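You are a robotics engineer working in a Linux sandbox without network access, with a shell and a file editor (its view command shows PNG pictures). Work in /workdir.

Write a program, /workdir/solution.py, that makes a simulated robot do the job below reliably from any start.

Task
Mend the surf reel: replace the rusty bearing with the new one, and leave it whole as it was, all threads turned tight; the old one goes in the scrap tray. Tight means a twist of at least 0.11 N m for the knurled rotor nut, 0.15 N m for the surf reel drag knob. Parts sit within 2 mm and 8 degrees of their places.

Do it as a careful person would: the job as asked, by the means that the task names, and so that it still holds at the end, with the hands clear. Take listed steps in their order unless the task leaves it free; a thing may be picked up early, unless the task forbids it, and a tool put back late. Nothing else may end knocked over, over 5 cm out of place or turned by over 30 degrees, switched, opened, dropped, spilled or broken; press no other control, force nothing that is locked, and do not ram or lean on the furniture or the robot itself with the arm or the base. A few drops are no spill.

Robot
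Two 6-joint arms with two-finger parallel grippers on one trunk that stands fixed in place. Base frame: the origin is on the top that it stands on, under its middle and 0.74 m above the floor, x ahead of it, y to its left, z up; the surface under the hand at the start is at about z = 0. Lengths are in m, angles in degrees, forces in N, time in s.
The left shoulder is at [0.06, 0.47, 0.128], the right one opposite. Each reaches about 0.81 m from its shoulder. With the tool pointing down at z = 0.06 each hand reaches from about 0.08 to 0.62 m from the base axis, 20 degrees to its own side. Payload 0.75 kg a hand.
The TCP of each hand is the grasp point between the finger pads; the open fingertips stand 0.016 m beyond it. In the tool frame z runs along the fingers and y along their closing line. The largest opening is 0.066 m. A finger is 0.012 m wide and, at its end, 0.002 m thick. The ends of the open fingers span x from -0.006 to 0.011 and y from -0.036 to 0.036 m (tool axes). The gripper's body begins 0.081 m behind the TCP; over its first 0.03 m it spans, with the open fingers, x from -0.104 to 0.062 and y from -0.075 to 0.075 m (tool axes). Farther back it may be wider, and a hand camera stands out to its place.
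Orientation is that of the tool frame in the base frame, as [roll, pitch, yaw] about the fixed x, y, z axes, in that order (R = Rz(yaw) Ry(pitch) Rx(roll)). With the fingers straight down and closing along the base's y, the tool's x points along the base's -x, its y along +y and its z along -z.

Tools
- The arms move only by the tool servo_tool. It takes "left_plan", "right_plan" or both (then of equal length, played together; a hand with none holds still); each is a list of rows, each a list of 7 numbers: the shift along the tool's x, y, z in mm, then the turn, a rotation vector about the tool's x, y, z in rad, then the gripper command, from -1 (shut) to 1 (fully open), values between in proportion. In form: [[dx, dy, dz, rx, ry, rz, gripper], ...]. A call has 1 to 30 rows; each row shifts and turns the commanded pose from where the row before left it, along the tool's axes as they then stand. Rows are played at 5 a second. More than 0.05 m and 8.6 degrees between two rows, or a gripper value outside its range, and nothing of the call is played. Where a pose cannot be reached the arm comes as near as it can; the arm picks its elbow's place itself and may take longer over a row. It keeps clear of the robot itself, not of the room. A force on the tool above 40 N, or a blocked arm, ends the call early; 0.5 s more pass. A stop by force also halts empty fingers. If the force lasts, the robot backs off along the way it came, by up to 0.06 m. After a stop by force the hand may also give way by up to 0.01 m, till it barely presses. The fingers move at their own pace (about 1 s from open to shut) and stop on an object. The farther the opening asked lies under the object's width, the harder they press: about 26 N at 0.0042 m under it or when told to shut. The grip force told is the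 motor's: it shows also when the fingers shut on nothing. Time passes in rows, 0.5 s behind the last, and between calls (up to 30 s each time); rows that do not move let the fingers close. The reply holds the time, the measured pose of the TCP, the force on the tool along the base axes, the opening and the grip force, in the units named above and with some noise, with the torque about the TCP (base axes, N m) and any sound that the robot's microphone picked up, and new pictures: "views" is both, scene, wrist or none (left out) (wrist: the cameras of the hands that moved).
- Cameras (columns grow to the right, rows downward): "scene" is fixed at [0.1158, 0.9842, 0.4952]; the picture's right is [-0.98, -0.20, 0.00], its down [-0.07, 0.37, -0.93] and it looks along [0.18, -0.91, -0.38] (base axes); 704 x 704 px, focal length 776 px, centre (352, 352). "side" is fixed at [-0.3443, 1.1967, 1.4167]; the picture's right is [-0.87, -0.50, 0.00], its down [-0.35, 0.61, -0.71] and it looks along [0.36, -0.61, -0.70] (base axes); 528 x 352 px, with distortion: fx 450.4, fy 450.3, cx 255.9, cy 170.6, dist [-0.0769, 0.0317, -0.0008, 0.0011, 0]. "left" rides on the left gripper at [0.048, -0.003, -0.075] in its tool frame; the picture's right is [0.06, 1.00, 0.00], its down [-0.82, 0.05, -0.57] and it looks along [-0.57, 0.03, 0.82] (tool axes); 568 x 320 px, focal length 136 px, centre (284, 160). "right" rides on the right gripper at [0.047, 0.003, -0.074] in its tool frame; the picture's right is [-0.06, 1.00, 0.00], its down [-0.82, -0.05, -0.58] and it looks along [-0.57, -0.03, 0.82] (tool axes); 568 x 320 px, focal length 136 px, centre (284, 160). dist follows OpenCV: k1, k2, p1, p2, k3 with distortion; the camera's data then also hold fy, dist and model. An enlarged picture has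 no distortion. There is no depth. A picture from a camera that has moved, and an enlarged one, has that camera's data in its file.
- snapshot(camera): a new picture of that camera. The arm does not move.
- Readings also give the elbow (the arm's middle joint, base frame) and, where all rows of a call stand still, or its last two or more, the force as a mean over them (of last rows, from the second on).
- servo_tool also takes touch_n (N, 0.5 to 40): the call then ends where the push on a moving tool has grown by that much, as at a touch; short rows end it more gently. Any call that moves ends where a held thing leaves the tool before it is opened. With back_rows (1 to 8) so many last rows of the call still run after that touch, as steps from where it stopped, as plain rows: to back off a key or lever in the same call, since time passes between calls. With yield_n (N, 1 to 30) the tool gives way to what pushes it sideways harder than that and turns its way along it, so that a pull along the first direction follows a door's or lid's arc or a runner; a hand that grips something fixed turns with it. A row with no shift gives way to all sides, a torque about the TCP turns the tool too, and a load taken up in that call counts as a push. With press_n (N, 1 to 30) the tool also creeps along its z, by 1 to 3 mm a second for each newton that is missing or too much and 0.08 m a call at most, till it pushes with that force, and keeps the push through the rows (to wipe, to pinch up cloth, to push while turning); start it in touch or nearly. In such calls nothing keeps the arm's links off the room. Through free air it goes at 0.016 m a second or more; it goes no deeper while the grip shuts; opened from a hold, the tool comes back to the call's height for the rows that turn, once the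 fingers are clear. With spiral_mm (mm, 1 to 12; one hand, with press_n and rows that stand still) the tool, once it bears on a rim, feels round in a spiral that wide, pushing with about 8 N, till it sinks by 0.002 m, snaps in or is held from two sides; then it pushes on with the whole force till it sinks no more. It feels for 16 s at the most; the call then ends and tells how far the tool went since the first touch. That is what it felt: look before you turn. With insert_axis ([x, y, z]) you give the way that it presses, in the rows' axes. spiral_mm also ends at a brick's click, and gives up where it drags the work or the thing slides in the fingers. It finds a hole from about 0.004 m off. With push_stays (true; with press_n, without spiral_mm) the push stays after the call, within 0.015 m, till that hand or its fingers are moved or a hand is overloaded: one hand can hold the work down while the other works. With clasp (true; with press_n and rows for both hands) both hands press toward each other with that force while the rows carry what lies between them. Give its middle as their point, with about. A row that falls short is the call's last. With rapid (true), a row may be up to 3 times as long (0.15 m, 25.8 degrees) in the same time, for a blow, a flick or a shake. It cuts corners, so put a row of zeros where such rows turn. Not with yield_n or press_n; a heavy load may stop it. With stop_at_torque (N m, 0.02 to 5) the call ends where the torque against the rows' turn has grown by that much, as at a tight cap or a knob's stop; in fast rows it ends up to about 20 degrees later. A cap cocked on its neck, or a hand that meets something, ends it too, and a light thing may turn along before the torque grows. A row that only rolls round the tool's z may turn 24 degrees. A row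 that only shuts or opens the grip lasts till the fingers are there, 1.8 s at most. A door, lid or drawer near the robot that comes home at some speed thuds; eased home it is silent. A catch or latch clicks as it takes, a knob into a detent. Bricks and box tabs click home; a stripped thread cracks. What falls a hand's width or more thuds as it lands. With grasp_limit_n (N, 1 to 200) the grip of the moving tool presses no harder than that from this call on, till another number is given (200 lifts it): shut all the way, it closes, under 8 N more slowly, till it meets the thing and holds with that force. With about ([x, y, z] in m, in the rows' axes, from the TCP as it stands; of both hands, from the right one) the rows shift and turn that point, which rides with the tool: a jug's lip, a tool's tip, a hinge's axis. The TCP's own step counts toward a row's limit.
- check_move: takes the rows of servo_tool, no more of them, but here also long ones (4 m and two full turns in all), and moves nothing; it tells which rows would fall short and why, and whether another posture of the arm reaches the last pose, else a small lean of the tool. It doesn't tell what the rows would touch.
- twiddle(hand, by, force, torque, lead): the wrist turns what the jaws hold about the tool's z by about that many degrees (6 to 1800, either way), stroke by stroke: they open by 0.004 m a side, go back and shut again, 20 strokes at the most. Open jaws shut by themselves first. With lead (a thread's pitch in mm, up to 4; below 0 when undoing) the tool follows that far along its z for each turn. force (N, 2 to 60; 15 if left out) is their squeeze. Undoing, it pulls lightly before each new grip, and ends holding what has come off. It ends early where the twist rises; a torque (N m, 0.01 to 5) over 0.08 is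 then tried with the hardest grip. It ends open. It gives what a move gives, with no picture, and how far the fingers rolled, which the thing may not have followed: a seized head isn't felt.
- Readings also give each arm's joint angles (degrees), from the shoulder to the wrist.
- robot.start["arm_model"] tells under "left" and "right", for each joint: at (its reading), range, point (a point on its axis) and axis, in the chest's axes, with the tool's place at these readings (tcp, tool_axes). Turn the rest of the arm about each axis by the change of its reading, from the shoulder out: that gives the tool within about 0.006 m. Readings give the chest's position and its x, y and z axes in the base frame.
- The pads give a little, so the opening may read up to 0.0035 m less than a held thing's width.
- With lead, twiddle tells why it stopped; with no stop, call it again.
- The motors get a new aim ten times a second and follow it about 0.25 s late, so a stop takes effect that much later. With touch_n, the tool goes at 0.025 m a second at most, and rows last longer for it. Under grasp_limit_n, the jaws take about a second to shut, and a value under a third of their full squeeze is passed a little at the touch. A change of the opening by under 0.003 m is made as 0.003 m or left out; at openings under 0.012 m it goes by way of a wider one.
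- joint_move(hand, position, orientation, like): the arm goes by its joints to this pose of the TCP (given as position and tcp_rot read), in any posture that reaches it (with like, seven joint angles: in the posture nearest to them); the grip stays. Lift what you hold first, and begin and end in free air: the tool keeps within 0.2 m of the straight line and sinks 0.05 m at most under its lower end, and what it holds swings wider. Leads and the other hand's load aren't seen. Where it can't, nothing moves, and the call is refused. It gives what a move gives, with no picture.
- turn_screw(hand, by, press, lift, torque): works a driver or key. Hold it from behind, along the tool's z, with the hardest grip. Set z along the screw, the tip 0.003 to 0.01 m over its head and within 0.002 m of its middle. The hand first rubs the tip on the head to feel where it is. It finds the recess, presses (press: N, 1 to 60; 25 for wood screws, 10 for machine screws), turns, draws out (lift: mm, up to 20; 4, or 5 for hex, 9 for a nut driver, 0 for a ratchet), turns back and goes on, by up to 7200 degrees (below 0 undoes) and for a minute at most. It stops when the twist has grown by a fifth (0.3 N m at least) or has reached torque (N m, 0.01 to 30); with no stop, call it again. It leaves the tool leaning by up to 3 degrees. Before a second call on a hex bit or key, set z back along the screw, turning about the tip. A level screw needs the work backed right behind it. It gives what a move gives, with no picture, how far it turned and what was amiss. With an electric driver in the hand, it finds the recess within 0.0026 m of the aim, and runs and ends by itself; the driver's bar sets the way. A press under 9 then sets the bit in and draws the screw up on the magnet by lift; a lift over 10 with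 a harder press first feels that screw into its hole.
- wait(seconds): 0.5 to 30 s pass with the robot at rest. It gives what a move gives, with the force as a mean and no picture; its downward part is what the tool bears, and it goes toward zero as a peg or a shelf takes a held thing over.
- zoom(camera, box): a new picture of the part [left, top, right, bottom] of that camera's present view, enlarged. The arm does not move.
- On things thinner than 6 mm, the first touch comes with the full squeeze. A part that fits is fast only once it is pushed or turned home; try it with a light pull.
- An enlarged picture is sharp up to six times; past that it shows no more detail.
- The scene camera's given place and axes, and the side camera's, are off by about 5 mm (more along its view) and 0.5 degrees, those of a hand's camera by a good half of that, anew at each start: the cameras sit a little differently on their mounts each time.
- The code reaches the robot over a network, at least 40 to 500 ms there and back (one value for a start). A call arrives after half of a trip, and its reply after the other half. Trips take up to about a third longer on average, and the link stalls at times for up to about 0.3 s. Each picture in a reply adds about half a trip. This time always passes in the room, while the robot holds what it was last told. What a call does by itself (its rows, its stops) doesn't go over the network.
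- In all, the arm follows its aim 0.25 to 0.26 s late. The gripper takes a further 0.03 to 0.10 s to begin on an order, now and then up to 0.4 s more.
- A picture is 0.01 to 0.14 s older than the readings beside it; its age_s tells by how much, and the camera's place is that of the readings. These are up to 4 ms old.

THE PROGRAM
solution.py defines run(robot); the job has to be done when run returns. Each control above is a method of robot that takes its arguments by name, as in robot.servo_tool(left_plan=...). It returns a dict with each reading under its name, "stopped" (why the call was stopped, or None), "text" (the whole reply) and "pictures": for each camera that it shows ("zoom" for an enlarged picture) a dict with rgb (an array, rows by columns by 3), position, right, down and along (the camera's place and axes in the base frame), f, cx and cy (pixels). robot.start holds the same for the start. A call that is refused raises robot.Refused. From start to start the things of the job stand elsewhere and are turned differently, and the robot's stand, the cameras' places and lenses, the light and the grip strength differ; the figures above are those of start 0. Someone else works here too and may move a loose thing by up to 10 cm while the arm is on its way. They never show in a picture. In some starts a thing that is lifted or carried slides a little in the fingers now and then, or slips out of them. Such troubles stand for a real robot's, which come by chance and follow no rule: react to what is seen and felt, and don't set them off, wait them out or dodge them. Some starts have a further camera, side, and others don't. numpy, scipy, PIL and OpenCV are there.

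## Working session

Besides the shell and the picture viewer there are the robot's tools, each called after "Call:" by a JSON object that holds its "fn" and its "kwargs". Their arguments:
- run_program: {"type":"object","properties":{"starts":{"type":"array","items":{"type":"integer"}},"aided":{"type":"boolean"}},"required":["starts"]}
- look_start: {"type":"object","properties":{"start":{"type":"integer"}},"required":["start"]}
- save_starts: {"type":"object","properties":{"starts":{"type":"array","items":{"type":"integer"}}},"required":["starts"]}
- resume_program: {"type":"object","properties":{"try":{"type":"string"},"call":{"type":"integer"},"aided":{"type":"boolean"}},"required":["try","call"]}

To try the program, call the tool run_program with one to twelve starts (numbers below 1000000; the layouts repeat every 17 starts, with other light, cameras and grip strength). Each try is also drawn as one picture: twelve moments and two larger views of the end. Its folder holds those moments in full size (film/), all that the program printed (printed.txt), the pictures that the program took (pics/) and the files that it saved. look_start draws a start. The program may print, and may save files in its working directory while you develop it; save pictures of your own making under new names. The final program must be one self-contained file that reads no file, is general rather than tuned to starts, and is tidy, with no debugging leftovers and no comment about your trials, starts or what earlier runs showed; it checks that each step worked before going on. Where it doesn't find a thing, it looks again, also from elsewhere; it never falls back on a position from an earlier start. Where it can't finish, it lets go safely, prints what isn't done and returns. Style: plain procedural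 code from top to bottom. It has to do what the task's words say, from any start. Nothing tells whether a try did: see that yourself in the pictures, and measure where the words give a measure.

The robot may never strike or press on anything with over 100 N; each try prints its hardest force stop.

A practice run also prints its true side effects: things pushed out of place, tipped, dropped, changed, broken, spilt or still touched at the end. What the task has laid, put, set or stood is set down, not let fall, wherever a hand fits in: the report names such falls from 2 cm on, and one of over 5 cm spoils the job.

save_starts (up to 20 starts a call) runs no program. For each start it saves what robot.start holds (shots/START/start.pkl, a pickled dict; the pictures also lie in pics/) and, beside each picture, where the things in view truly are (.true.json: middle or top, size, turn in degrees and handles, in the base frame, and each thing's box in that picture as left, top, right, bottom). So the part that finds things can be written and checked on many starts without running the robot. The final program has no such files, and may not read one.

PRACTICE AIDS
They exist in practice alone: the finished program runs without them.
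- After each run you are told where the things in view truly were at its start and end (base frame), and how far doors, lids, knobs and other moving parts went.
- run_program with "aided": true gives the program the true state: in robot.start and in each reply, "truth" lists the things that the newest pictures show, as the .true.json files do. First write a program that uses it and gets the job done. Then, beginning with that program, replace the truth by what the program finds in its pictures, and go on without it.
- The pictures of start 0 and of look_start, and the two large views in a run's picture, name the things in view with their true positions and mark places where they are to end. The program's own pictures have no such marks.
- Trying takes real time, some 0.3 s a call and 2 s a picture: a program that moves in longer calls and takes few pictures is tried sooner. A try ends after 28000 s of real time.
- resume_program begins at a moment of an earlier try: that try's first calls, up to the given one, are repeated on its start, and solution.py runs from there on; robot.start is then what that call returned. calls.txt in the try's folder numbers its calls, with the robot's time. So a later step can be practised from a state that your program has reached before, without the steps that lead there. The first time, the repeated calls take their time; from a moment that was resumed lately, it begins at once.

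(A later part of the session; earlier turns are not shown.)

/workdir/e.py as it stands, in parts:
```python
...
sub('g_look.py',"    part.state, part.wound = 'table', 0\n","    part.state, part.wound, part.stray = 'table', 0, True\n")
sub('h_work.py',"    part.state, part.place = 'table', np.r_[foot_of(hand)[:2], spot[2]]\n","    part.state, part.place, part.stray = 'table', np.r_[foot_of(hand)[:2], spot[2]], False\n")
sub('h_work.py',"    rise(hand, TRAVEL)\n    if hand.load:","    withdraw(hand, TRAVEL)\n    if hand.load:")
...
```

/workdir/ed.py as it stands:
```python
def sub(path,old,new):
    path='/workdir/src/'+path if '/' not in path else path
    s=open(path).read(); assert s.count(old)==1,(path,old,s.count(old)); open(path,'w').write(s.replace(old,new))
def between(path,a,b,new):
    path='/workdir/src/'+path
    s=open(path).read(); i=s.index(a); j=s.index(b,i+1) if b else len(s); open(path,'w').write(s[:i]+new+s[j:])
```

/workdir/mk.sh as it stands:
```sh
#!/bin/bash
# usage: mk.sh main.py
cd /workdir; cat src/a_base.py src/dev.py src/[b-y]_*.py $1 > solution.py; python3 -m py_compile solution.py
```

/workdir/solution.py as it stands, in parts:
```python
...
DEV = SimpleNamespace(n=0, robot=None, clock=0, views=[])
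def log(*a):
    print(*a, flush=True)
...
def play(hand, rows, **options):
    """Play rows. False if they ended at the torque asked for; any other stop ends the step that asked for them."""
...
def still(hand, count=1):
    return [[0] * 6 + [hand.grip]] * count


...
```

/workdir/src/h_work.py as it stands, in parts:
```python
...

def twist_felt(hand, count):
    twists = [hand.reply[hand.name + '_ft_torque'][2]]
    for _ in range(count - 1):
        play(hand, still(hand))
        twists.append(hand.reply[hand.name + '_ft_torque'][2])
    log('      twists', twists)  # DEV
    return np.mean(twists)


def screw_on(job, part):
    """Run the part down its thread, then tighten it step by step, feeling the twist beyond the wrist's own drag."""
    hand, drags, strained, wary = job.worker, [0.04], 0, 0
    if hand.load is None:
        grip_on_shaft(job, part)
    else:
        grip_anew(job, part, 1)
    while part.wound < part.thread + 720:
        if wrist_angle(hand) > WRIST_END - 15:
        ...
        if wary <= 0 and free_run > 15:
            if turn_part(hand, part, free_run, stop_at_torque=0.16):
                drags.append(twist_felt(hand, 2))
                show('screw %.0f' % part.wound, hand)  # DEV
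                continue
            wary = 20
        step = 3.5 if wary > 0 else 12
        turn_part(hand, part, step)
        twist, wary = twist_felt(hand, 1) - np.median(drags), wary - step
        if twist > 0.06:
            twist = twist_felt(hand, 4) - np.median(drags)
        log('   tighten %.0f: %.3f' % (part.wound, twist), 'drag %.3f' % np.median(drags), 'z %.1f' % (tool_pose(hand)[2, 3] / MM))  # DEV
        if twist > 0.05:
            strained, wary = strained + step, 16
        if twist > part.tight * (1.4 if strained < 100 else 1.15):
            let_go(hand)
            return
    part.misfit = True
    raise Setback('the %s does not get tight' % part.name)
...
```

```bash
cd /workdir && cat src/e_parts.py src/f_plan.py
```

```text
# ---------------------------------------------------------------- the parts

SHAFT_TOP, PINION_TOP = 168 * MM, 137 * MM
BAIL_HEIGHT = 58 * MM    # over the rotor's foot


def new_part(name, tint, face, rings, tight=0.0, thread=0, **sizes):
    """Sizes are in mm, heights from the part's foot.

    face: radius and height of a circle that has the tint. rings: round edges as radius, height, height of the
    foot of the wall under them, 1 or -1 as the channel is brighter outside or inside, and the channel.
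    seat: the foot's height on the reel; gate: the same where the bore meets what it fits on; thread: the degrees
    that it takes to screw it on. hold: the fingertips' height on the part; ahead: its axis before the TCP;
    width: what the opening reads when it is held.
    """
    sizes = {key: value * MM for key, value in {'pitch': 0, **sizes}.items()}
    return SimpleNamespace(
        name=name, tint=tint, face=np.array(face) * MM, tight=tight, thread=thread, wound=thread, state='reel', place=None,
        yaw=None, facing=None, leaning=False, first_height=None, misfit=False, stray=True,
        rings=[(*(np.array(ring[:3]) * MM), *ring[3:]) for ring in rings], **sizes)


def reel_parts():
    brass, ruby = 0.5 * RED - BLUE, 0.35 * RED + BLUE - 1.35 * GREEN
    bearing = dict(seat=81, gate=137, height=9, radius=12, width=22.6, opening=34, hold=1.5, ahead=1.2)
    return SimpleNamespace(
        knob=new_part('drag knob', 'grey', (12, 7.7), [(16.03, 7.7, 7.7, -1, GREY)], tight=0.15, pitch=1, thread=1500,
                      seat=160, gate=168, height=18, radius=20, hold=12, width=6, opening=46, ahead=0.7),
        spool=new_part('spool', 'grey', (14, 41.8), [(19.9, 41.8, 41.8, 1, GREY), (28.93, 46, 46, -1, BLUE)],
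                       seat=117.5, gate=144.5, height=48, radius=30, hold=37.5, width=56, opening=66, ahead=2),
        washer=new_part('shim washer', 'red', (6.6, 3.9), [(9.5, 3.9, 0, -1, ruby), (3.57, 3.9, 0, 1, ruby)],
                        seat=137, gate=168, height=4, radius=10, hold=0, width=17.7, opening=30, ahead=3.2),
        nut=new_part('rotor nut', 'brass', (8.8, 10), [(12.68, 9.2, 0.8, -1, brass)], tight=0.11, pitch=1.25, thread=2170,
                     seat=124, gate=137, height=10, radius=13, hold=3.5, width=23.7, opening=33, ahead=0.7),
        rotor=new_part('rotor', 'grey', (15, 41.4), [(22.7, 41.4, 41.4, -1, RED)],
                       seat=82, gate=129, height=64, radius=56, hold=27, width=46.8, opening=55, ahead=2.5),
        old=new_part('rusty bearing', 'grey', (8.9, 8.7), [(10.4, 8.7, 8.7, 1, RED - BLUE), (7.4, 8.7, 8.7, -1, RED - BLUE)],
                     **bearing),
        new=new_part('new bearing', 'blue', (9, 8.7), [(10.47, 8.7, 8.7, 1, RED - BLUE), (7.47, 8.7, 8.7, -1, RED - BLUE)],
                     **bearing))


def ring_heights(ring, outward, eye):
    """A ring's edge shows at the foot of its wall where the wall faces the eye."""
    radius, top, foot, sign, _ = ring
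    return np.where(sign * (eye @ outward.T - radius) < 0, foot, top)


def likeness(view, part, places):
    """How much the picture looks like the part standing at each of the places, from 0 to 1."""
    outward = circle(16)
    face = places[:, None] + part.face[0] * outward + part.face[1] * UP
    scores = tinted(colours(view, project(view, face)), part.tint).mean(1)
    likely = scores > 0.3
    steps = []
    for ring in part.rings:
        radius, _, _, sign, channel = ring
        rim = places[likely, None] + ring_heights(ring, outward, view.pose[:3, 3] - places[likely])[..., None] * UP
        outer, inner = (colours(view, project(view, rim + (radius + side * 1.3 * MM) * outward)) @ channel for side in (1, -1))
        steps.append(np.tanh(np.nan_to_num(sign * (outer - inner)) / 25).mean(1))
    scores[likely] *= np.mean(steps, 0) if likely.any() else 0
    return scores * likely


def fit_part(view, part, place, depth, pivot=None):
    """The part's foot, its tilt about the pivot axis and the share of its rings that is seen there."""
    outline = []
    for ring in part.rings:
        count = min(48, int(5 * ring[0] / MM))
        outline.append(ring_edge(np.zeros(3), ring[0], count, *ring[3:]))
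        outline[-1][:, 2] = ring_heights(ring, circle(count), view.pose[:3, 3] - place)
    outline = np.vstack(outline)
    top = part.face[1] * UP
    pivot = np.zeros(3) if pivot is None else pivot

    def pose(step):
        return frame(place + top + step[:3], turned(step[3] * pivot)) @ frame(-top)

    scale = view.f * MM / carry(inverse(view.pose), place + top)[2]    # pixels in a mm
    fits = [fit_outline(view, outline, lambda s: inverse(pose(s)) @ view.pose, [3 * MM, 3 * MM, depth, 0.05],
                        np.maximum(scale * np.array(reaches), 3), slack=max(1, 0.25 * scale))
            for reaches in ((1.8, 1.2, 0.7, 0.5), (3.5, 2.5, 1.8, 1.2, 0.7, 0.5))]
    step, good, _ = fits[int(fits[1][1].mean() > fits[0][1].mean() + 0.05)]
    draw(view, outline, inverse(pose(step)) @ view.pose, good, part.name.split()[-1])  # DEV
    return pose(step)[:3, 3], np.degrees(step[3]), good.mean()


def grid_round(middle, radius, step, heights=(0.0,)):
    ticks = np.arange(-round(radius / step), round(radius / step) + 1) * step
    places = np.stack(np.meshgrid(ticks, ticks, heights), -1).reshape(-1, 3)
    return middle + places[np.linalg.norm(places[:, :2], axis=1) <= radius + 1e-6]


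def around(part, place, margin=0.0):
    """Points that a picture of the part has to show."""
    return place + part.face[1] * UP + (part.radius + margin) * circle(8)


def measure(view, part, places, depth=3 * MM, pivot=None, least=0.45):
    """Where among the places the part stands, and its tilt; None if it isn't there."""
    scores = likeness(view, part, places)
    if scores.max() < 0.45 * least:
        log('no', part.name, getattr(view, 'n', 0), scores.max().round(2))  # DEV
        return None
    place, tilt, share = fit_part(view, part, places[scores.argmax()], depth, pivot)
    log('measure', part.name, getattr(view, 'n', 0), 'like %.2f share %.2f' % (scores.max(), share), (place / MM).round(1), round(tilt, 1))  # DEV
    return SimpleNamespace(place=place, tilt=tilt) if share >= least else None


def specks(view, part, places):
    """The few places where something of the part's size lies on bare table."""
    inner, outer = (tinted(colours(view, project(view, places[:, None] + ring)), 'wood').mean(1) for ring in (
        0.6 * part.radius * circle(8) + part.face[1] * UP, (part.radius + part.height + 6 * MM) * circle(12)))
    scores, found = (1 - inner) * outer ** 2, []
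    while len(found) < 3 and scores.max() > 0.55:
        found.append(places[scores.argmax()])
        scores[np.linalg.norm(places - found[-1], axis=1) < 0.03] = 0
    return found


def wing_heading(view, place):
    """The direction of the knob's wing, the darkest line across it."""
    angles = np.arange(0, 180, 1.0)
    lines = np.array([[along, across, 17] for along in np.linspace(-14, 14, 15) for across in (-1, 0, 1)]) * MM
    points = place + np.array([lines @ yawed(angle).T for angle in angles])
    shade = np.nanmean(np.log(colours(view, project(view, points)) @ GREY + 8), 1)
    return heading(np.maximum(shade.min() + 0.35 * np.ptp(shade) - shade, 0) @ circle(180)) / 2


def bail_heading(view, place):
    """The direction from the rotor's axis to the middle of its gold bail, or None."""
    outward = circle(180)
    points = place + BAIL_HEIGHT * UP + np.arange(40, 58, 0.6)[None, :, None] * MM * outward[:, None]
    gold = tinted(colours(view, project(view, points)), 'brass').sum(1) >= 2
    under = np.array([np.roll(gold, 38 - middle)[:77].sum() for middle in range(180)])
    log('bail', under.max(), gold.sum(), round(heading((under == under.max()) @ outward), 1))  # DEV
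    return heading((under == under.max()) @ outward) if under.max() > 45 else None


def reel_in(view, middle):
    """The foot of the reel's shaft, from the bright lip of its spool, or None."""
    places = grid_round(np.r_[middle[:2], 164 * MM], 0.15, 2.5 * MM)
    lip, inside, outside = (colours(view, project(view, places[:, None] + radius * MM * circle(16))) @ BLUE
                            for radius in (26.3, 19, 34))
    scores = np.tanh(np.nan_to_num(lip - np.maximum(inside, outside)) / 40).mean(1)
    log('reel', view.n, np.sort(scores)[[-1, -30]].round(2), places[scores.argmax()])  # DEV
    return places[scores.argmax()] * [1, 1, 0] if scores.max() > 0.55 else None


def tray_in(view, middle):
    """The pose of the scrap tray, x along its length, or None."""
    rgb, points = plan_view(view, np.r_[middle[:2], 0.02], 0.32, 2 * MM)
    red = cv2.morphologyEx(tinted(rgb, 'red').astype(np.uint8), cv2.MORPH_CLOSE, np.ones((3, 3)))
    for contour in cv2.findContours(red, cv2.RETR_EXTERNAL, cv2.CHAIN_APPROX_SIMPLE)[0]:
        corners = points[0, 0, :2] + cv2.boxPoints(cv2.minAreaRect(contour))[:, ::-1] * 2 * MM
        short, long = sorted(np.diff(corners[:3], axis=0), key=np.linalg.norm)
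        if 0.075 < np.linalg.norm(short) < 0.105 and 0.1 < np.linalg.norm(long) < 0.135:
            log('tray', view.n, corners.mean(0), np.linalg.norm([short, long], axis=1), round(heading(long)))  # DEV
            return frame([*corners.mean(0), 0], yawed(heading(long)))
    return None


# ---------------------------------------------------------------- room to move

LOW, TRAVEL, HIGH = 0.095, 0.245, 0.34    # TCP heights: at work on the table, and for going across
TALL = 0.27                               # the height taken for big unknown things
CELL = 0.01
MAP = np.stack(np.meshgrid(np.arange(-0.1, 0.8, CELL), np.arange(-0.8, 0.8, CELL), [0.0], indexing='ij'), -1)[:, :, 0]
TRAY_HALF, TRAY_FLOOR = (55 * MM, 42.5 * MM), 4 * MM
PAD_MIDDLE = 3.4 * MM
STAND_BARS = np.array([    # from x, y to x, y, radius, top and underside: body, shaft, stem, post, axle, crank and its grip
    [0, 0, 0, 0, 25, 90, 0], [0, 0, 0, 0, 6, 168, 0], [15, 0, 108, 0, 12, 112, 0], [122, 0, 122, 0, 20, 140, 0],
    [0, 30, 0, -42, 9, 73, 54], [0, -42, -46, -55, 7, 93, 56], [-47, -58, -49, -90, 14, 106, 74]]) * MM
BACK_OFF = frame([0, 0, -0.06])    # the tool comes to the table and leaves it along its own axis


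def block(pose, half=(0, 0), radius=0.0, top=0.0, underside=0.0):
    """An obstacle: a box with rounded corners."""
    return SimpleNamespace(into=inverse(pose), half=half, radius=radius, top=top, underside=underside or -1)


def distance_to(obstacle, points):
    """The level distance from the obstacle's side, 0 or less over it."""
    return np.linalg.norm(np.maximum(np.abs(carry(obstacle.into, points)[..., :2]) - obstacle.half, 0), axis=-1) - obstacle.radius


def plate_block(job):
    return block(job.stand @ frame([*PLATE.mean(0), 0]), np.ptp(PLATE, axis=0) / 2, 0, PLATE_TOP + 2 * MM)


def part_blocks(job, but):
    return [block(frame(part.place), radius=part.radius, top=part.place[2] + part.height)
            for part in vars(job.parts).values() if part is not but and part.state in ('reel', 'table')]


def obstacles(job, but=None):
    blocks = [block(frame(), radius=0.055, top=0.075), block(frame(), radius=0.025, top=1), plate_block(job)]
    for x0, y0, x1, y1, *sizes in STAND_BARS:
        bar = frame([(x0 + x1) / 2, (y0 + y1) / 2, 0], yawed(heading([x1 - x0, y1 - y0])))
        blocks.append(block(job.stand @ bar, (np.hypot(x1 - x0, y1 - y0) / 2, 0), *sizes))
    if job.tray is not None:
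        length, width = TRAY_HALF
        blocks += [block(job.tray @ frame([side * length, 0, 0]), (0, width), 2 * MM, 24 * MM) for side in (-1, 1)]
        blocks += [block(job.tray @ frame([0, side * width, 0]), (length, 0), 2 * MM, 24 * MM) for side in (-1, 1)]
    return blocks + part_blocks(job, but)


def in_tray(job, points):
    return distance_to(block(job.tray, TRAY_HALF), points) <= 0 if job.tray is not None else np.zeros(points.shape[:-1], bool)


def on_map(layer, points):
    cells = np.clip(np.round((points[..., :2] - MAP[0, 0, :2]) / CELL).astype(int), 0, np.array(layer.shape) - 1)
    return layer[cells[..., 0], cells[..., 1]]


def distances(cells):
    return cv2.distanceTransform((~cells).astype(np.uint8), cv2.DIST_L2, 5) * CELL - CELL / 2


def bare_cells(view):
    """The cells of the map where the picture shows the table, above the fingers."""
    pixels = project(view, MAP)
    return tinted(colours(view, pixels), 'wood') & (pixels[..., 1] < project(view, carry(view.tool, [8 * MM, 0, TIP]))[1] - 4)


def draw_map(job, bare):
    """Big patches that are neither table nor something known count as tall."""
    known = np.min([distance_to(obstacle, MAP) for obstacle in obstacles(job)], 0) < 0.025
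    unknown = ~bare & ~known & ~in_tray(job, MAP) & (MAP[..., 0] > 0.08)
    tall = cv2.morphologyEx(unknown.astype(np.uint8), cv2.MORPH_OPEN, np.ones((5, 5))) > 0
    job.to_tall, job.to_clutter = distances(tall), distances(~bare)
    cv2.imwrite('map.png', cv2.resize(np.dstack([known, bare, tall]).astype(np.uint8)[::-1, ::-1] * 200, None, fx=5, fy=5, interpolation=0))  # DEV


def lattice(*ranges):
    ticks = [np.linspace(low, high, int((high - low) / 14) + 2) for low, high in ranges]
    return np.stack(np.meshgrid(*ticks), -1).reshape(-1, 3) * MM


def gripper_points(width):
    """Points all over the hand, in the tool's frame: rail, housing, camera, wrist and fingers."""
    body = [lattice((-35, 35), (-76, 76), (-108, -78)), lattice((-106, -25), (-26, 26), (-138, -82)),
            lattice((35, 64), (-12, 12), (-92, -64)), lattice((-35, 35), (-35, 35), (-230, -120))]
    corners = [([x0, side * (width / MM / 2 + y0), 16], [x1, side * (width / MM / 2 + y1), -40])
               for side in (-1, 1) for x0, x1 in ((-1.5, -22), (3.4, 3), (8.3, 28)) for y0, y1 in ((0, 0), (2, 28))]
    return np.vstack(body + [np.linspace(tip, root, 7) * MM for tip, root in corners])


def clearance(job, points, but, rising=False):
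    """How far sets of points keep from everything known, where they are or on their way straight up."""
    heights = points[..., 2]
    least = np.maximum(on_map(job.to_tall, points), heights - TALL)
    for obstacle in obstacles(job, but):
        beyond = heights - obstacle.top if rising else np.maximum(heights - obstacle.top, obstacle.underside - heights)
        least = np.minimum(least, np.maximum(distance_to(obstacle, points), beyond))
    return least.min(-1)


def hover(part, pose):
    """Where the tool waits before it goes down to the pose."""
    return shifted(pose @ frame([0, 0, -15 * MM]), (part.height - part.hold + 10 * MM) * UP)


def room_for(job, hand, part, pose):
    """The clearance of hand and forearm at the pose and above it; -1 if the arm can't take it."""
    joints = posture_for(hand, pose) if stretch(hand, pose) < REACH - 4 * MM else None
    if joints is None or (np.abs(joints - hand.limits.mean(1)) > np.ptp(hand.limits, axis=1) / 2 - np.radians(6)).any():
        return -1
    pivots = forward(hand, joints)[2]
    forearm = (np.linspace(pivots[2], pivots[4], 20)[:, None] + 0.025 * circle(6) - 0.03 * UP).reshape(-1, 3)
    points, stops = gripper_points(part.opening), (pose, hover(part, pose))
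    return min(clearance(job, np.vstack([forearm] + [carry(stop, points) for stop in stops]), part),
               clearance(job, np.vstack([carry(stop @ BACK_OFF, points) for stop in stops]), part, rising=True))


def best_pose(job, hand, part, choices, least):
    """Of the choices (pose, yaw, lean), the one with room enough that is nearest to the way the hand works."""
    choices = [choice for choice in choices if stretch(hand, choice[0]) < REACH]
    if not choices:
        return None
    points = gripper_points(part.opening)
    rooms = clearance(job, np.array([carry(pose, points) for pose, _, _ in choices]), part)
    costs = np.array([abs(lean) * MM + abs(wrapped(yaw - working_yaw(job, hand))) / 30 * MM for _, yaw, lean in choices])
    for index in np.argsort(costs - np.minimum(rooms, 20 * MM)):
        if rooms[index] >= least and room_for(job, hand, part, choices[index][0]) >= least:
            return choices[index]
    return None


def working_yaw(job, hand):
    """The tool's yaw at the reel: across the stand, looking away from the hand's own side."""
    return heading(job.stand[:3, 0]) + (90 if hand.name == 'right' else -90)


def leaning(yaw, lean):
    return downward(yaw) @ turned([0, np.radians(lean), 0])


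def grip_pose(part, place, yaw, lean=0):
    tips = place + (part.hold + 4.9 * MM * abs(np.sin(np.radians(lean)))) * UP
    return frame(tips, leaning(yaw, lean)) @ frame([-(PAD_MIDDLE if lean else part.ahead), 0, -TIP])


def plan_grip(job, hand, part, place, leans, least=6 * MM):
    yaws = range(0, 360, 15) if part.yaw is None or place is not part.place else (part.yaw, part.yaw + 180)
    return best_pose(job, hand, part, [(grip_pose(part, place, yaw, lean), yaw, lean) for yaw in yaws for lean in leans], least)


def plan_release(job, hand, part, place, leans=(0,), least=12 * MM):
    return best_pose(job, hand, part, [(frame(place, leaning(yaw, lean)) @ inverse(hand.hold), yaw, lean)
                                       for yaw in range(0, 360, 15) for lean in leans], least)


def free_spot(job, hand, part, taker):
    """A bare place near the reel where the hand can set the part down and the taker can take it upright."""
    spots = MAP.reshape(-1, 3)
    space = np.minimum(job.to_clutter.ravel() + 5 * MM, np.min([distance_to(obstacle, spots) for obstacle in obstacles(job, part)], 0))
    for other in part_blocks(job, part):
        space = np.minimum(space, distance_to(other, spots) - 15 * MM)
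    reaches = np.array([np.linalg.norm((spots - arm.pivots[1])[:, :2], axis=1) for arm in (hand, taker)])
    fit = (space > part.radius + 20 * MM) & (spots[:, 0] > 0.13) & (reaches.min(0) > 0.22) & (reaches[1] < 0.575)
    costs = np.linalg.norm(spots - job.stand[:3, 3], axis=1) + 2 * np.maximum(reaches - 0.45, 0).sum(0)
    for other in vars(job.parts).values():
        if other.state == 'table' and other.stray:
            costs += 5 * np.maximum(0.13 + part.radius - np.linalg.norm(spots - other.place, axis=1), 0)
    for spot in spots[fit][np.argsort(costs[fit])][:400:2]:
        plan = plan_release(job, hand, part, spot)
        if plan and plan_grip(job, taker, part, spot, (0,), 12 * MM):
            return spot, plan[0]
    raise GiveUp('there is no room on the table for the ' + part.name)


def withdraw(hand, height):
    """Take the tool up to the height, a low one first along its own axis."""
    start = tool_pose(hand)
    if start[2, 3] < LOW:
        start = start @ BACK_OFF
        move(hand, start, 0.015, 0)
    if start[2, 3] < height - 0.01:
        move(hand, shifted(start, (height - start[2, 3]) * UP), 0.025, 0)


def travel(job, hand, goal):
    """Go up, across and down to the goal."""
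    start = tool_pose(hand)
    way = gap(start, within_reach(hand, goal))
    if np.linalg.norm(way[:2]) > 8 * MM or np.linalg.norm(way[3:]) > np.radians(10):
        height = HIGH if on_map(job.to_tall, np.linspace(start[:3, 3], goal[:3, 3], 30)).min() < 0.13 else TRAVEL
        entry = goal @ BACK_OFF if goal[2, 3] < LOW else goal
        withdraw(hand, height)
        if entry[2, 3] < height - 0.01:
            move(hand, shifted(entry, (height - entry[2, 3]) * UP))
        if goal[2, 3] < LOW:
            move(hand, entry, 0.025)
    move(hand, goal, 0.02)
```

```bash
cd /workdir && cat src/g_look.py; cat x.py; cat empty.py
```

```text
# ---------------------------------------------------------------- finding things

LOOKOUT = 0.205    # the TCP's height for a look at the shaft


def new_job(robot):
    right, left = new_hand(robot, 'right'), new_hand(robot, 'left')
    job = SimpleNamespace(right=right, left=left, active=left, worker=right, parts=reel_parts(), stand=None, tray=None,
                          axis=None, axis_marks=[], bail=None, to_tall=np.zeros(MAP.shape[:2]), to_clutter=None)
    job.parts.new.state = 'lost'
    return job


def park(job, hand):
    travel(job, hand, frame([0.3, hand.pivots[1, 1], HIGH], downward(0)))


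def viewpoint(hand, middle, height):
    """The place nearest to above the middle where the hand is at ease."""
    shoulder, side = hand.pivots[1] * [1, 1, 0], np.sign(hand.pivots[1, 1])
    out = np.array([max(middle[0], 0.16), side * np.clip(side * middle[1], -0.15, 0.7), 0]) - shoulder
    return shoulder + out * np.clip(np.linalg.norm(out), 0.22, 0.49) / np.linalg.norm(out) + height * UP


def search(job, hand, near, sight, name):
    """Look for something from above, first where it is expected and then farther round."""
    for middle in near * [1, 1, 0] + np.r_[np.zeros((1, 3)), 0.17 * circle(6), 0.32 * circle(10)]:
        eye = viewpoint(hand, middle, TRAVEL)
        if middle[0] < 0 or np.linalg.norm((eye - middle)[:2]) > 0.3:
            continue
        eye[2] = HIGH if on_map(job.to_tall, eye) < 0.13 else TRAVEL
        for turn in (0, 120, -120):
            try:
                travel(job, hand, frame(eye, downward(heading(eye - hand.pivots[1]) + turn)))
            except Setback:
                if hand.load and not holding(hand):
                    raise
                continue
            found = sight(look(hand, middle + 0.14 * circle(8) if job.stand is not None else None), middle)
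            if found is not None:
                return found
    raise GiveUp('the %s is not to be found' % name)


def prepare(job, hand):
    """Open the hand and find how its camera sits."""
    set_width(hand, FULL_WIDTH)
    fits = []
    for across in (0.37, 0.3, 0.44):
        travel(job, hand, frame([0.3, np.sign(hand.pivots[1, 1]) * across, HIGH], downward(0)))
        fits.append(fit_mount(hand))
        share, hand.mount = max(fits, key=lambda fit: fit[0])
        if share > 0.93:
            break
    if share < 0.7:
        raise GiveUp('the %s camera does not show the fingers' % hand.name)


def sight_stand(job, hand, rough, yaws):
    """A view of the stand from above, and the camera's pose in the stand's frame."""
    tops = [reel_top_outline()] if job.parts.knob.state == 'reel' else []
    for turn in (180, 90, -90, 0):
        goal = frame(viewpoint(hand, carry(rough, [0.03, 0, 0]), 0.26), downward(heading(rough[:3, 0]) + turn))
        travel(job, hand, goal)
        settle(hand, goal, 4 * MM, 6 * MM, 2)
        view, camera = first_sight(hand, rough, yaws, tops)
        if camera is not None:
            return view, camera
    raise Setback('the %s hand cannot make out the stand' % hand.name)


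def employ(job, hand):
    """Make this the hand that moves, with the other one out of the way."""
    if job.active is not hand:
        park(job, job.active)
        job.active = hand
        set_width(hand, FULL_WIDTH)
    if job.stand is not None and not hand.located:
        prepare(job, hand)
        view, camera = sight_stand(job, hand, job.stand, [heading(job.stand[:3, 0])])
        if not adopt(hand, view, job.stand @ camera):
            raise Setback('the %s hand does not know where it is' % hand.name)
        log('offsets', hand.name, np.degrees(hand.offsets).round(2))  # DEV


def to_lookout(job):
    hand = job.worker
    employ(job, hand)
    goal = frame(job.axis + LOOKOUT * UP, downward(working_yaw(job, hand)))
    travel(job, hand, goal)
    settle(hand, goal, 1.2 * MM, 2 * MM, 1)


def find_reel(job):
    """Find the stand, choose the hand that works at it and correct that hand's pose there."""
    job.stand, job.left.located = None, False
    employ(job, job.right)
    prepare(job, job.right)
    rough = frame(search(job, job.right, np.array([0.26, -0.08, 0]), reel_in, 'reel'))
    seen = [(job.right, *sight_stand(job, job.right, rough, range(0, 360, 4)))]
    stand = place_stand(*seen[0])
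    if stretch(job.right, frame(stand[:3, 3] + 0.225 * UP, downward(0))) > REACH:
        employ(job, job.left)
        prepare(job, job.left)
        seen.append((job.left, *sight_stand(job, job.left, stand, [heading(stand[:3, 0])])))
        stand = place_stand(*seen[1])
    for hand, view, camera in seen:
        adopt(hand, view, stand @ camera)
        log('offsets', hand.name, np.degrees(hand.offsets).round(2))  # DEV
    job.stand, job.axis, job.worker = stand, stand[:3, 3], seen[-1][0]
    for part in vars(job.parts).values():
        part.place = job.axis + part.seat * UP
    for _ in range(2):
        to_lookout(job)
        if not locate(job.worker, stand, [reel_top_outline()]):
            raise Setback('the stand is not where it seemed to be')
    log('stand', stand[:3, 3], heading(stand[:3, 0]), job.worker.name, np.degrees(job.worker.offsets).round(2))  # DEV


def loose_part_in(job, part, view, middle, radius):
    """Where on the table, the plate or the tray the picture shows the part, or None."""
    places = grid_round(middle * [1, 1, 0], radius, 2 * MM)
    places[:, 2] = np.where(distance_to(plate_block(job), places) <= 0, PLATE_TOP, TRAY_FLOOR * in_tray(job, places))
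    free = np.linalg.norm((places - job.axis)[:, :2], axis=1) > 0.025
    for other in part_blocks(job, part):
        free &= (distance_to(other, places) > -0.5 * other.radius) | (other.top > 0.08)
    seen = measure(view, part, places[free], depth=2 * MM, least=0.6)
    sight = places + (view.pose[:3, 3] - places) * 0.09 / view.pose[2, 3]
    free &= np.min([distance_to(obstacle, sight) for obstacle in obstacles(job, part) if obstacle.top > 0.08], 0) > 8 * MM
    for speck in specks(view, part, places[free]):
        seen = seen or measure(look(job.active, around(part, speck, 15 * MM)), part, grid_round(speck, 12 * MM, 1.5 * MM),
                               depth=2 * MM, least=0.6)
    return seen and seen.place


def survey(job):
    """Look all round from above the reel, for bare table, the tray and the new bearing."""
    hand, new, bare = job.worker, job.parts.new, np.zeros(MAP.shape[:2], bool)
    ahead = heading(job.axis - hand.pivots[1])
    for turn in range(150, -151, -50):
        move(hand, frame(job.axis + TRAVEL * UP, downward(ahead + turn)))
        view = look(hand)
        bare |= bare_cells(view)
        if job.tray is None:
            job.tray = tray_in(view, job.axis)
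        if new.state == 'lost':
            place = loose_part_in(job, new, view, job.axis, 0.3)
            if place is not None:
                new.state, new.place = 'table', place
    draw_map(job, bare)
    if job.tray is None:
        job.tray = search(job, hand, job.axis, tray_in, 'scrap tray')
    if new.state == 'lost':
        find_on_table(job, new)
    draw_map(job, bare)


def find_on_table(job, part):
    if job.active.load is None and job.active.located:
        employ(job, min((job.active, job.right, job.left), key=lambda hand: max(
            np.linalg.norm((part.place - hand.pivots[1])[:2]), 0.62)))
    set_width(job.active, FULL_WIDTH)
    part.place = search(job, job.active, part.place, lambda view, middle: loose_part_in(job, part, view, middle, 0.15), part.name)
    part.state, part.wound, part.stray = 'table', 0, True


def inspect(job, hand, part, places):
    """Measure the part among the places, and which way it faces where that matters; False if it isn't there."""
    view = look(hand, np.vstack([around(part, corner, 4 * MM) for corner in (places.min(0), places.max(0))]))
    seen = measure(view, part, places)
    if seen is None:
        return False
    part.place = seen.place
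    if part is job.parts.knob:
        part.yaw = wing_heading(view, part.place)
    if part is job.parts.rotor:
        bail = bail_heading(look(hand, part.place + BAIL_HEIGHT * UP + 0.06 * circle(8)), part.place)
        part.yaw = part.yaw if bail is None else bail - 90
    return True


def look_at_shaft(job, part):
    """Whether the part is on the shaft, at whatever height."""
    to_lookout(job)
    heights = np.arange(part.seat - 3 * MM, part.gate + 3 * MM, 2 * MM)
    return inspect(job, job.worker, part, grid_round(job.axis, 2 * MM, 1 * MM, heights))


def whereabouts(job, part):
    """Find a part again that is not where it was."""
    near = part.place
    if near[2] > 0.05 and np.linalg.norm((near - job.axis)[:2]) < 0.03:
        employ(job, job.worker)
        set_width(job.worker, part.opening)
        if look_at_shaft(job, part):
            part.state = 'reel'
            return
    find_on_table(job, part)




def steps_of(job, part, step, count, tag, limit=9):
    hand = job.worker
    for i in range(count):
        if abs(wrist_angle(hand) + step) > WRIST_END:
            grip_anew(job, part, np.sign(step))
        turn_part(hand, part, step)
        tw = [hand.reply[hand.name + '_ft_torque'][2]]; heard = extra(hand.reply)
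        for _ in range(3):
            play(hand, still(hand)); tw.append(hand.reply[hand.name + '_ft_torque'][2]); heard += extra(hand.reply)
        t = truth(hand.robot.snapshot(camera=hand.name), 'surf reel drag knob' if part is job.parts.knob else 'knurled rotor nut') if i % 3 == 2 else None
        log('X', tag, '%.1f' % part.wound, tw, '%.3f' % np.mean(tw[1:]), 'w', hand.width, t and t['yaw'], heard or '')
        if np.mean(tw[1:]) * np.sign(step) > limit or any('crack' in h for h in heard):
            break


def run(robot):
    dev_start(robot)
    job = new_job(robot); P = job.parts
    persist(job, find_reel); persist(job, survey)
    for part in (P.knob, P.nut):
        grip_on_shaft(job, part)
        grip_anew(job, part, -1)
        steps_of(job, part, -6, 24, 'undo')
        grip_anew(job, part, 1)
        steps_of(job, part, 6, 60, 'do', part.tight * 1.3 + 0.03)
        grip_anew(job, part, -1)
        steps_of(job, part, -6, 12, 'undo')
        grip_anew(job, part, 1)
        steps_of(job, part, 6, 45, 'over', 0.7)
        let_go(job.worker); rise(job.worker, LOOKOUT)
        if part is P.knob:
            for p in (P.knob, P.spool, P.washer):
                persist(job, take_off, p)
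```

```bash
cd /workdir && python3 - <<'E'
from ed import *
between('h_work.py','def twist_felt(','def screw_on(','''def twist_felt(hand, rests):
    """The twist about the shaft: just after a turn, or the mean of what stays over some rests."""
    twists = [] if rests else [hand.reply[hand.name + '_ft_torque'][2]]
    for _ in range(rests):
        play(hand, still(hand))
        twists.append(hand.reply[hand.name + '_ft_torque'][2])
    log('      twists', twists)  # DEV
    return np.mean(twists)


''')
sub('h_work.py',"twist_felt(hand, 1) - np.median(drags), wary - step","twist_felt(hand, 0) - np.median(drags), wary - step")
sub('h_work.py',"twist = twist_felt(hand, 4) - np.median(drags)","twist = twist_felt(hand, 3) - np.median(drags)")
E
./mk.sh empty.py; wc solution.py
```

```text
 1688  9904 78990 solution.py
```

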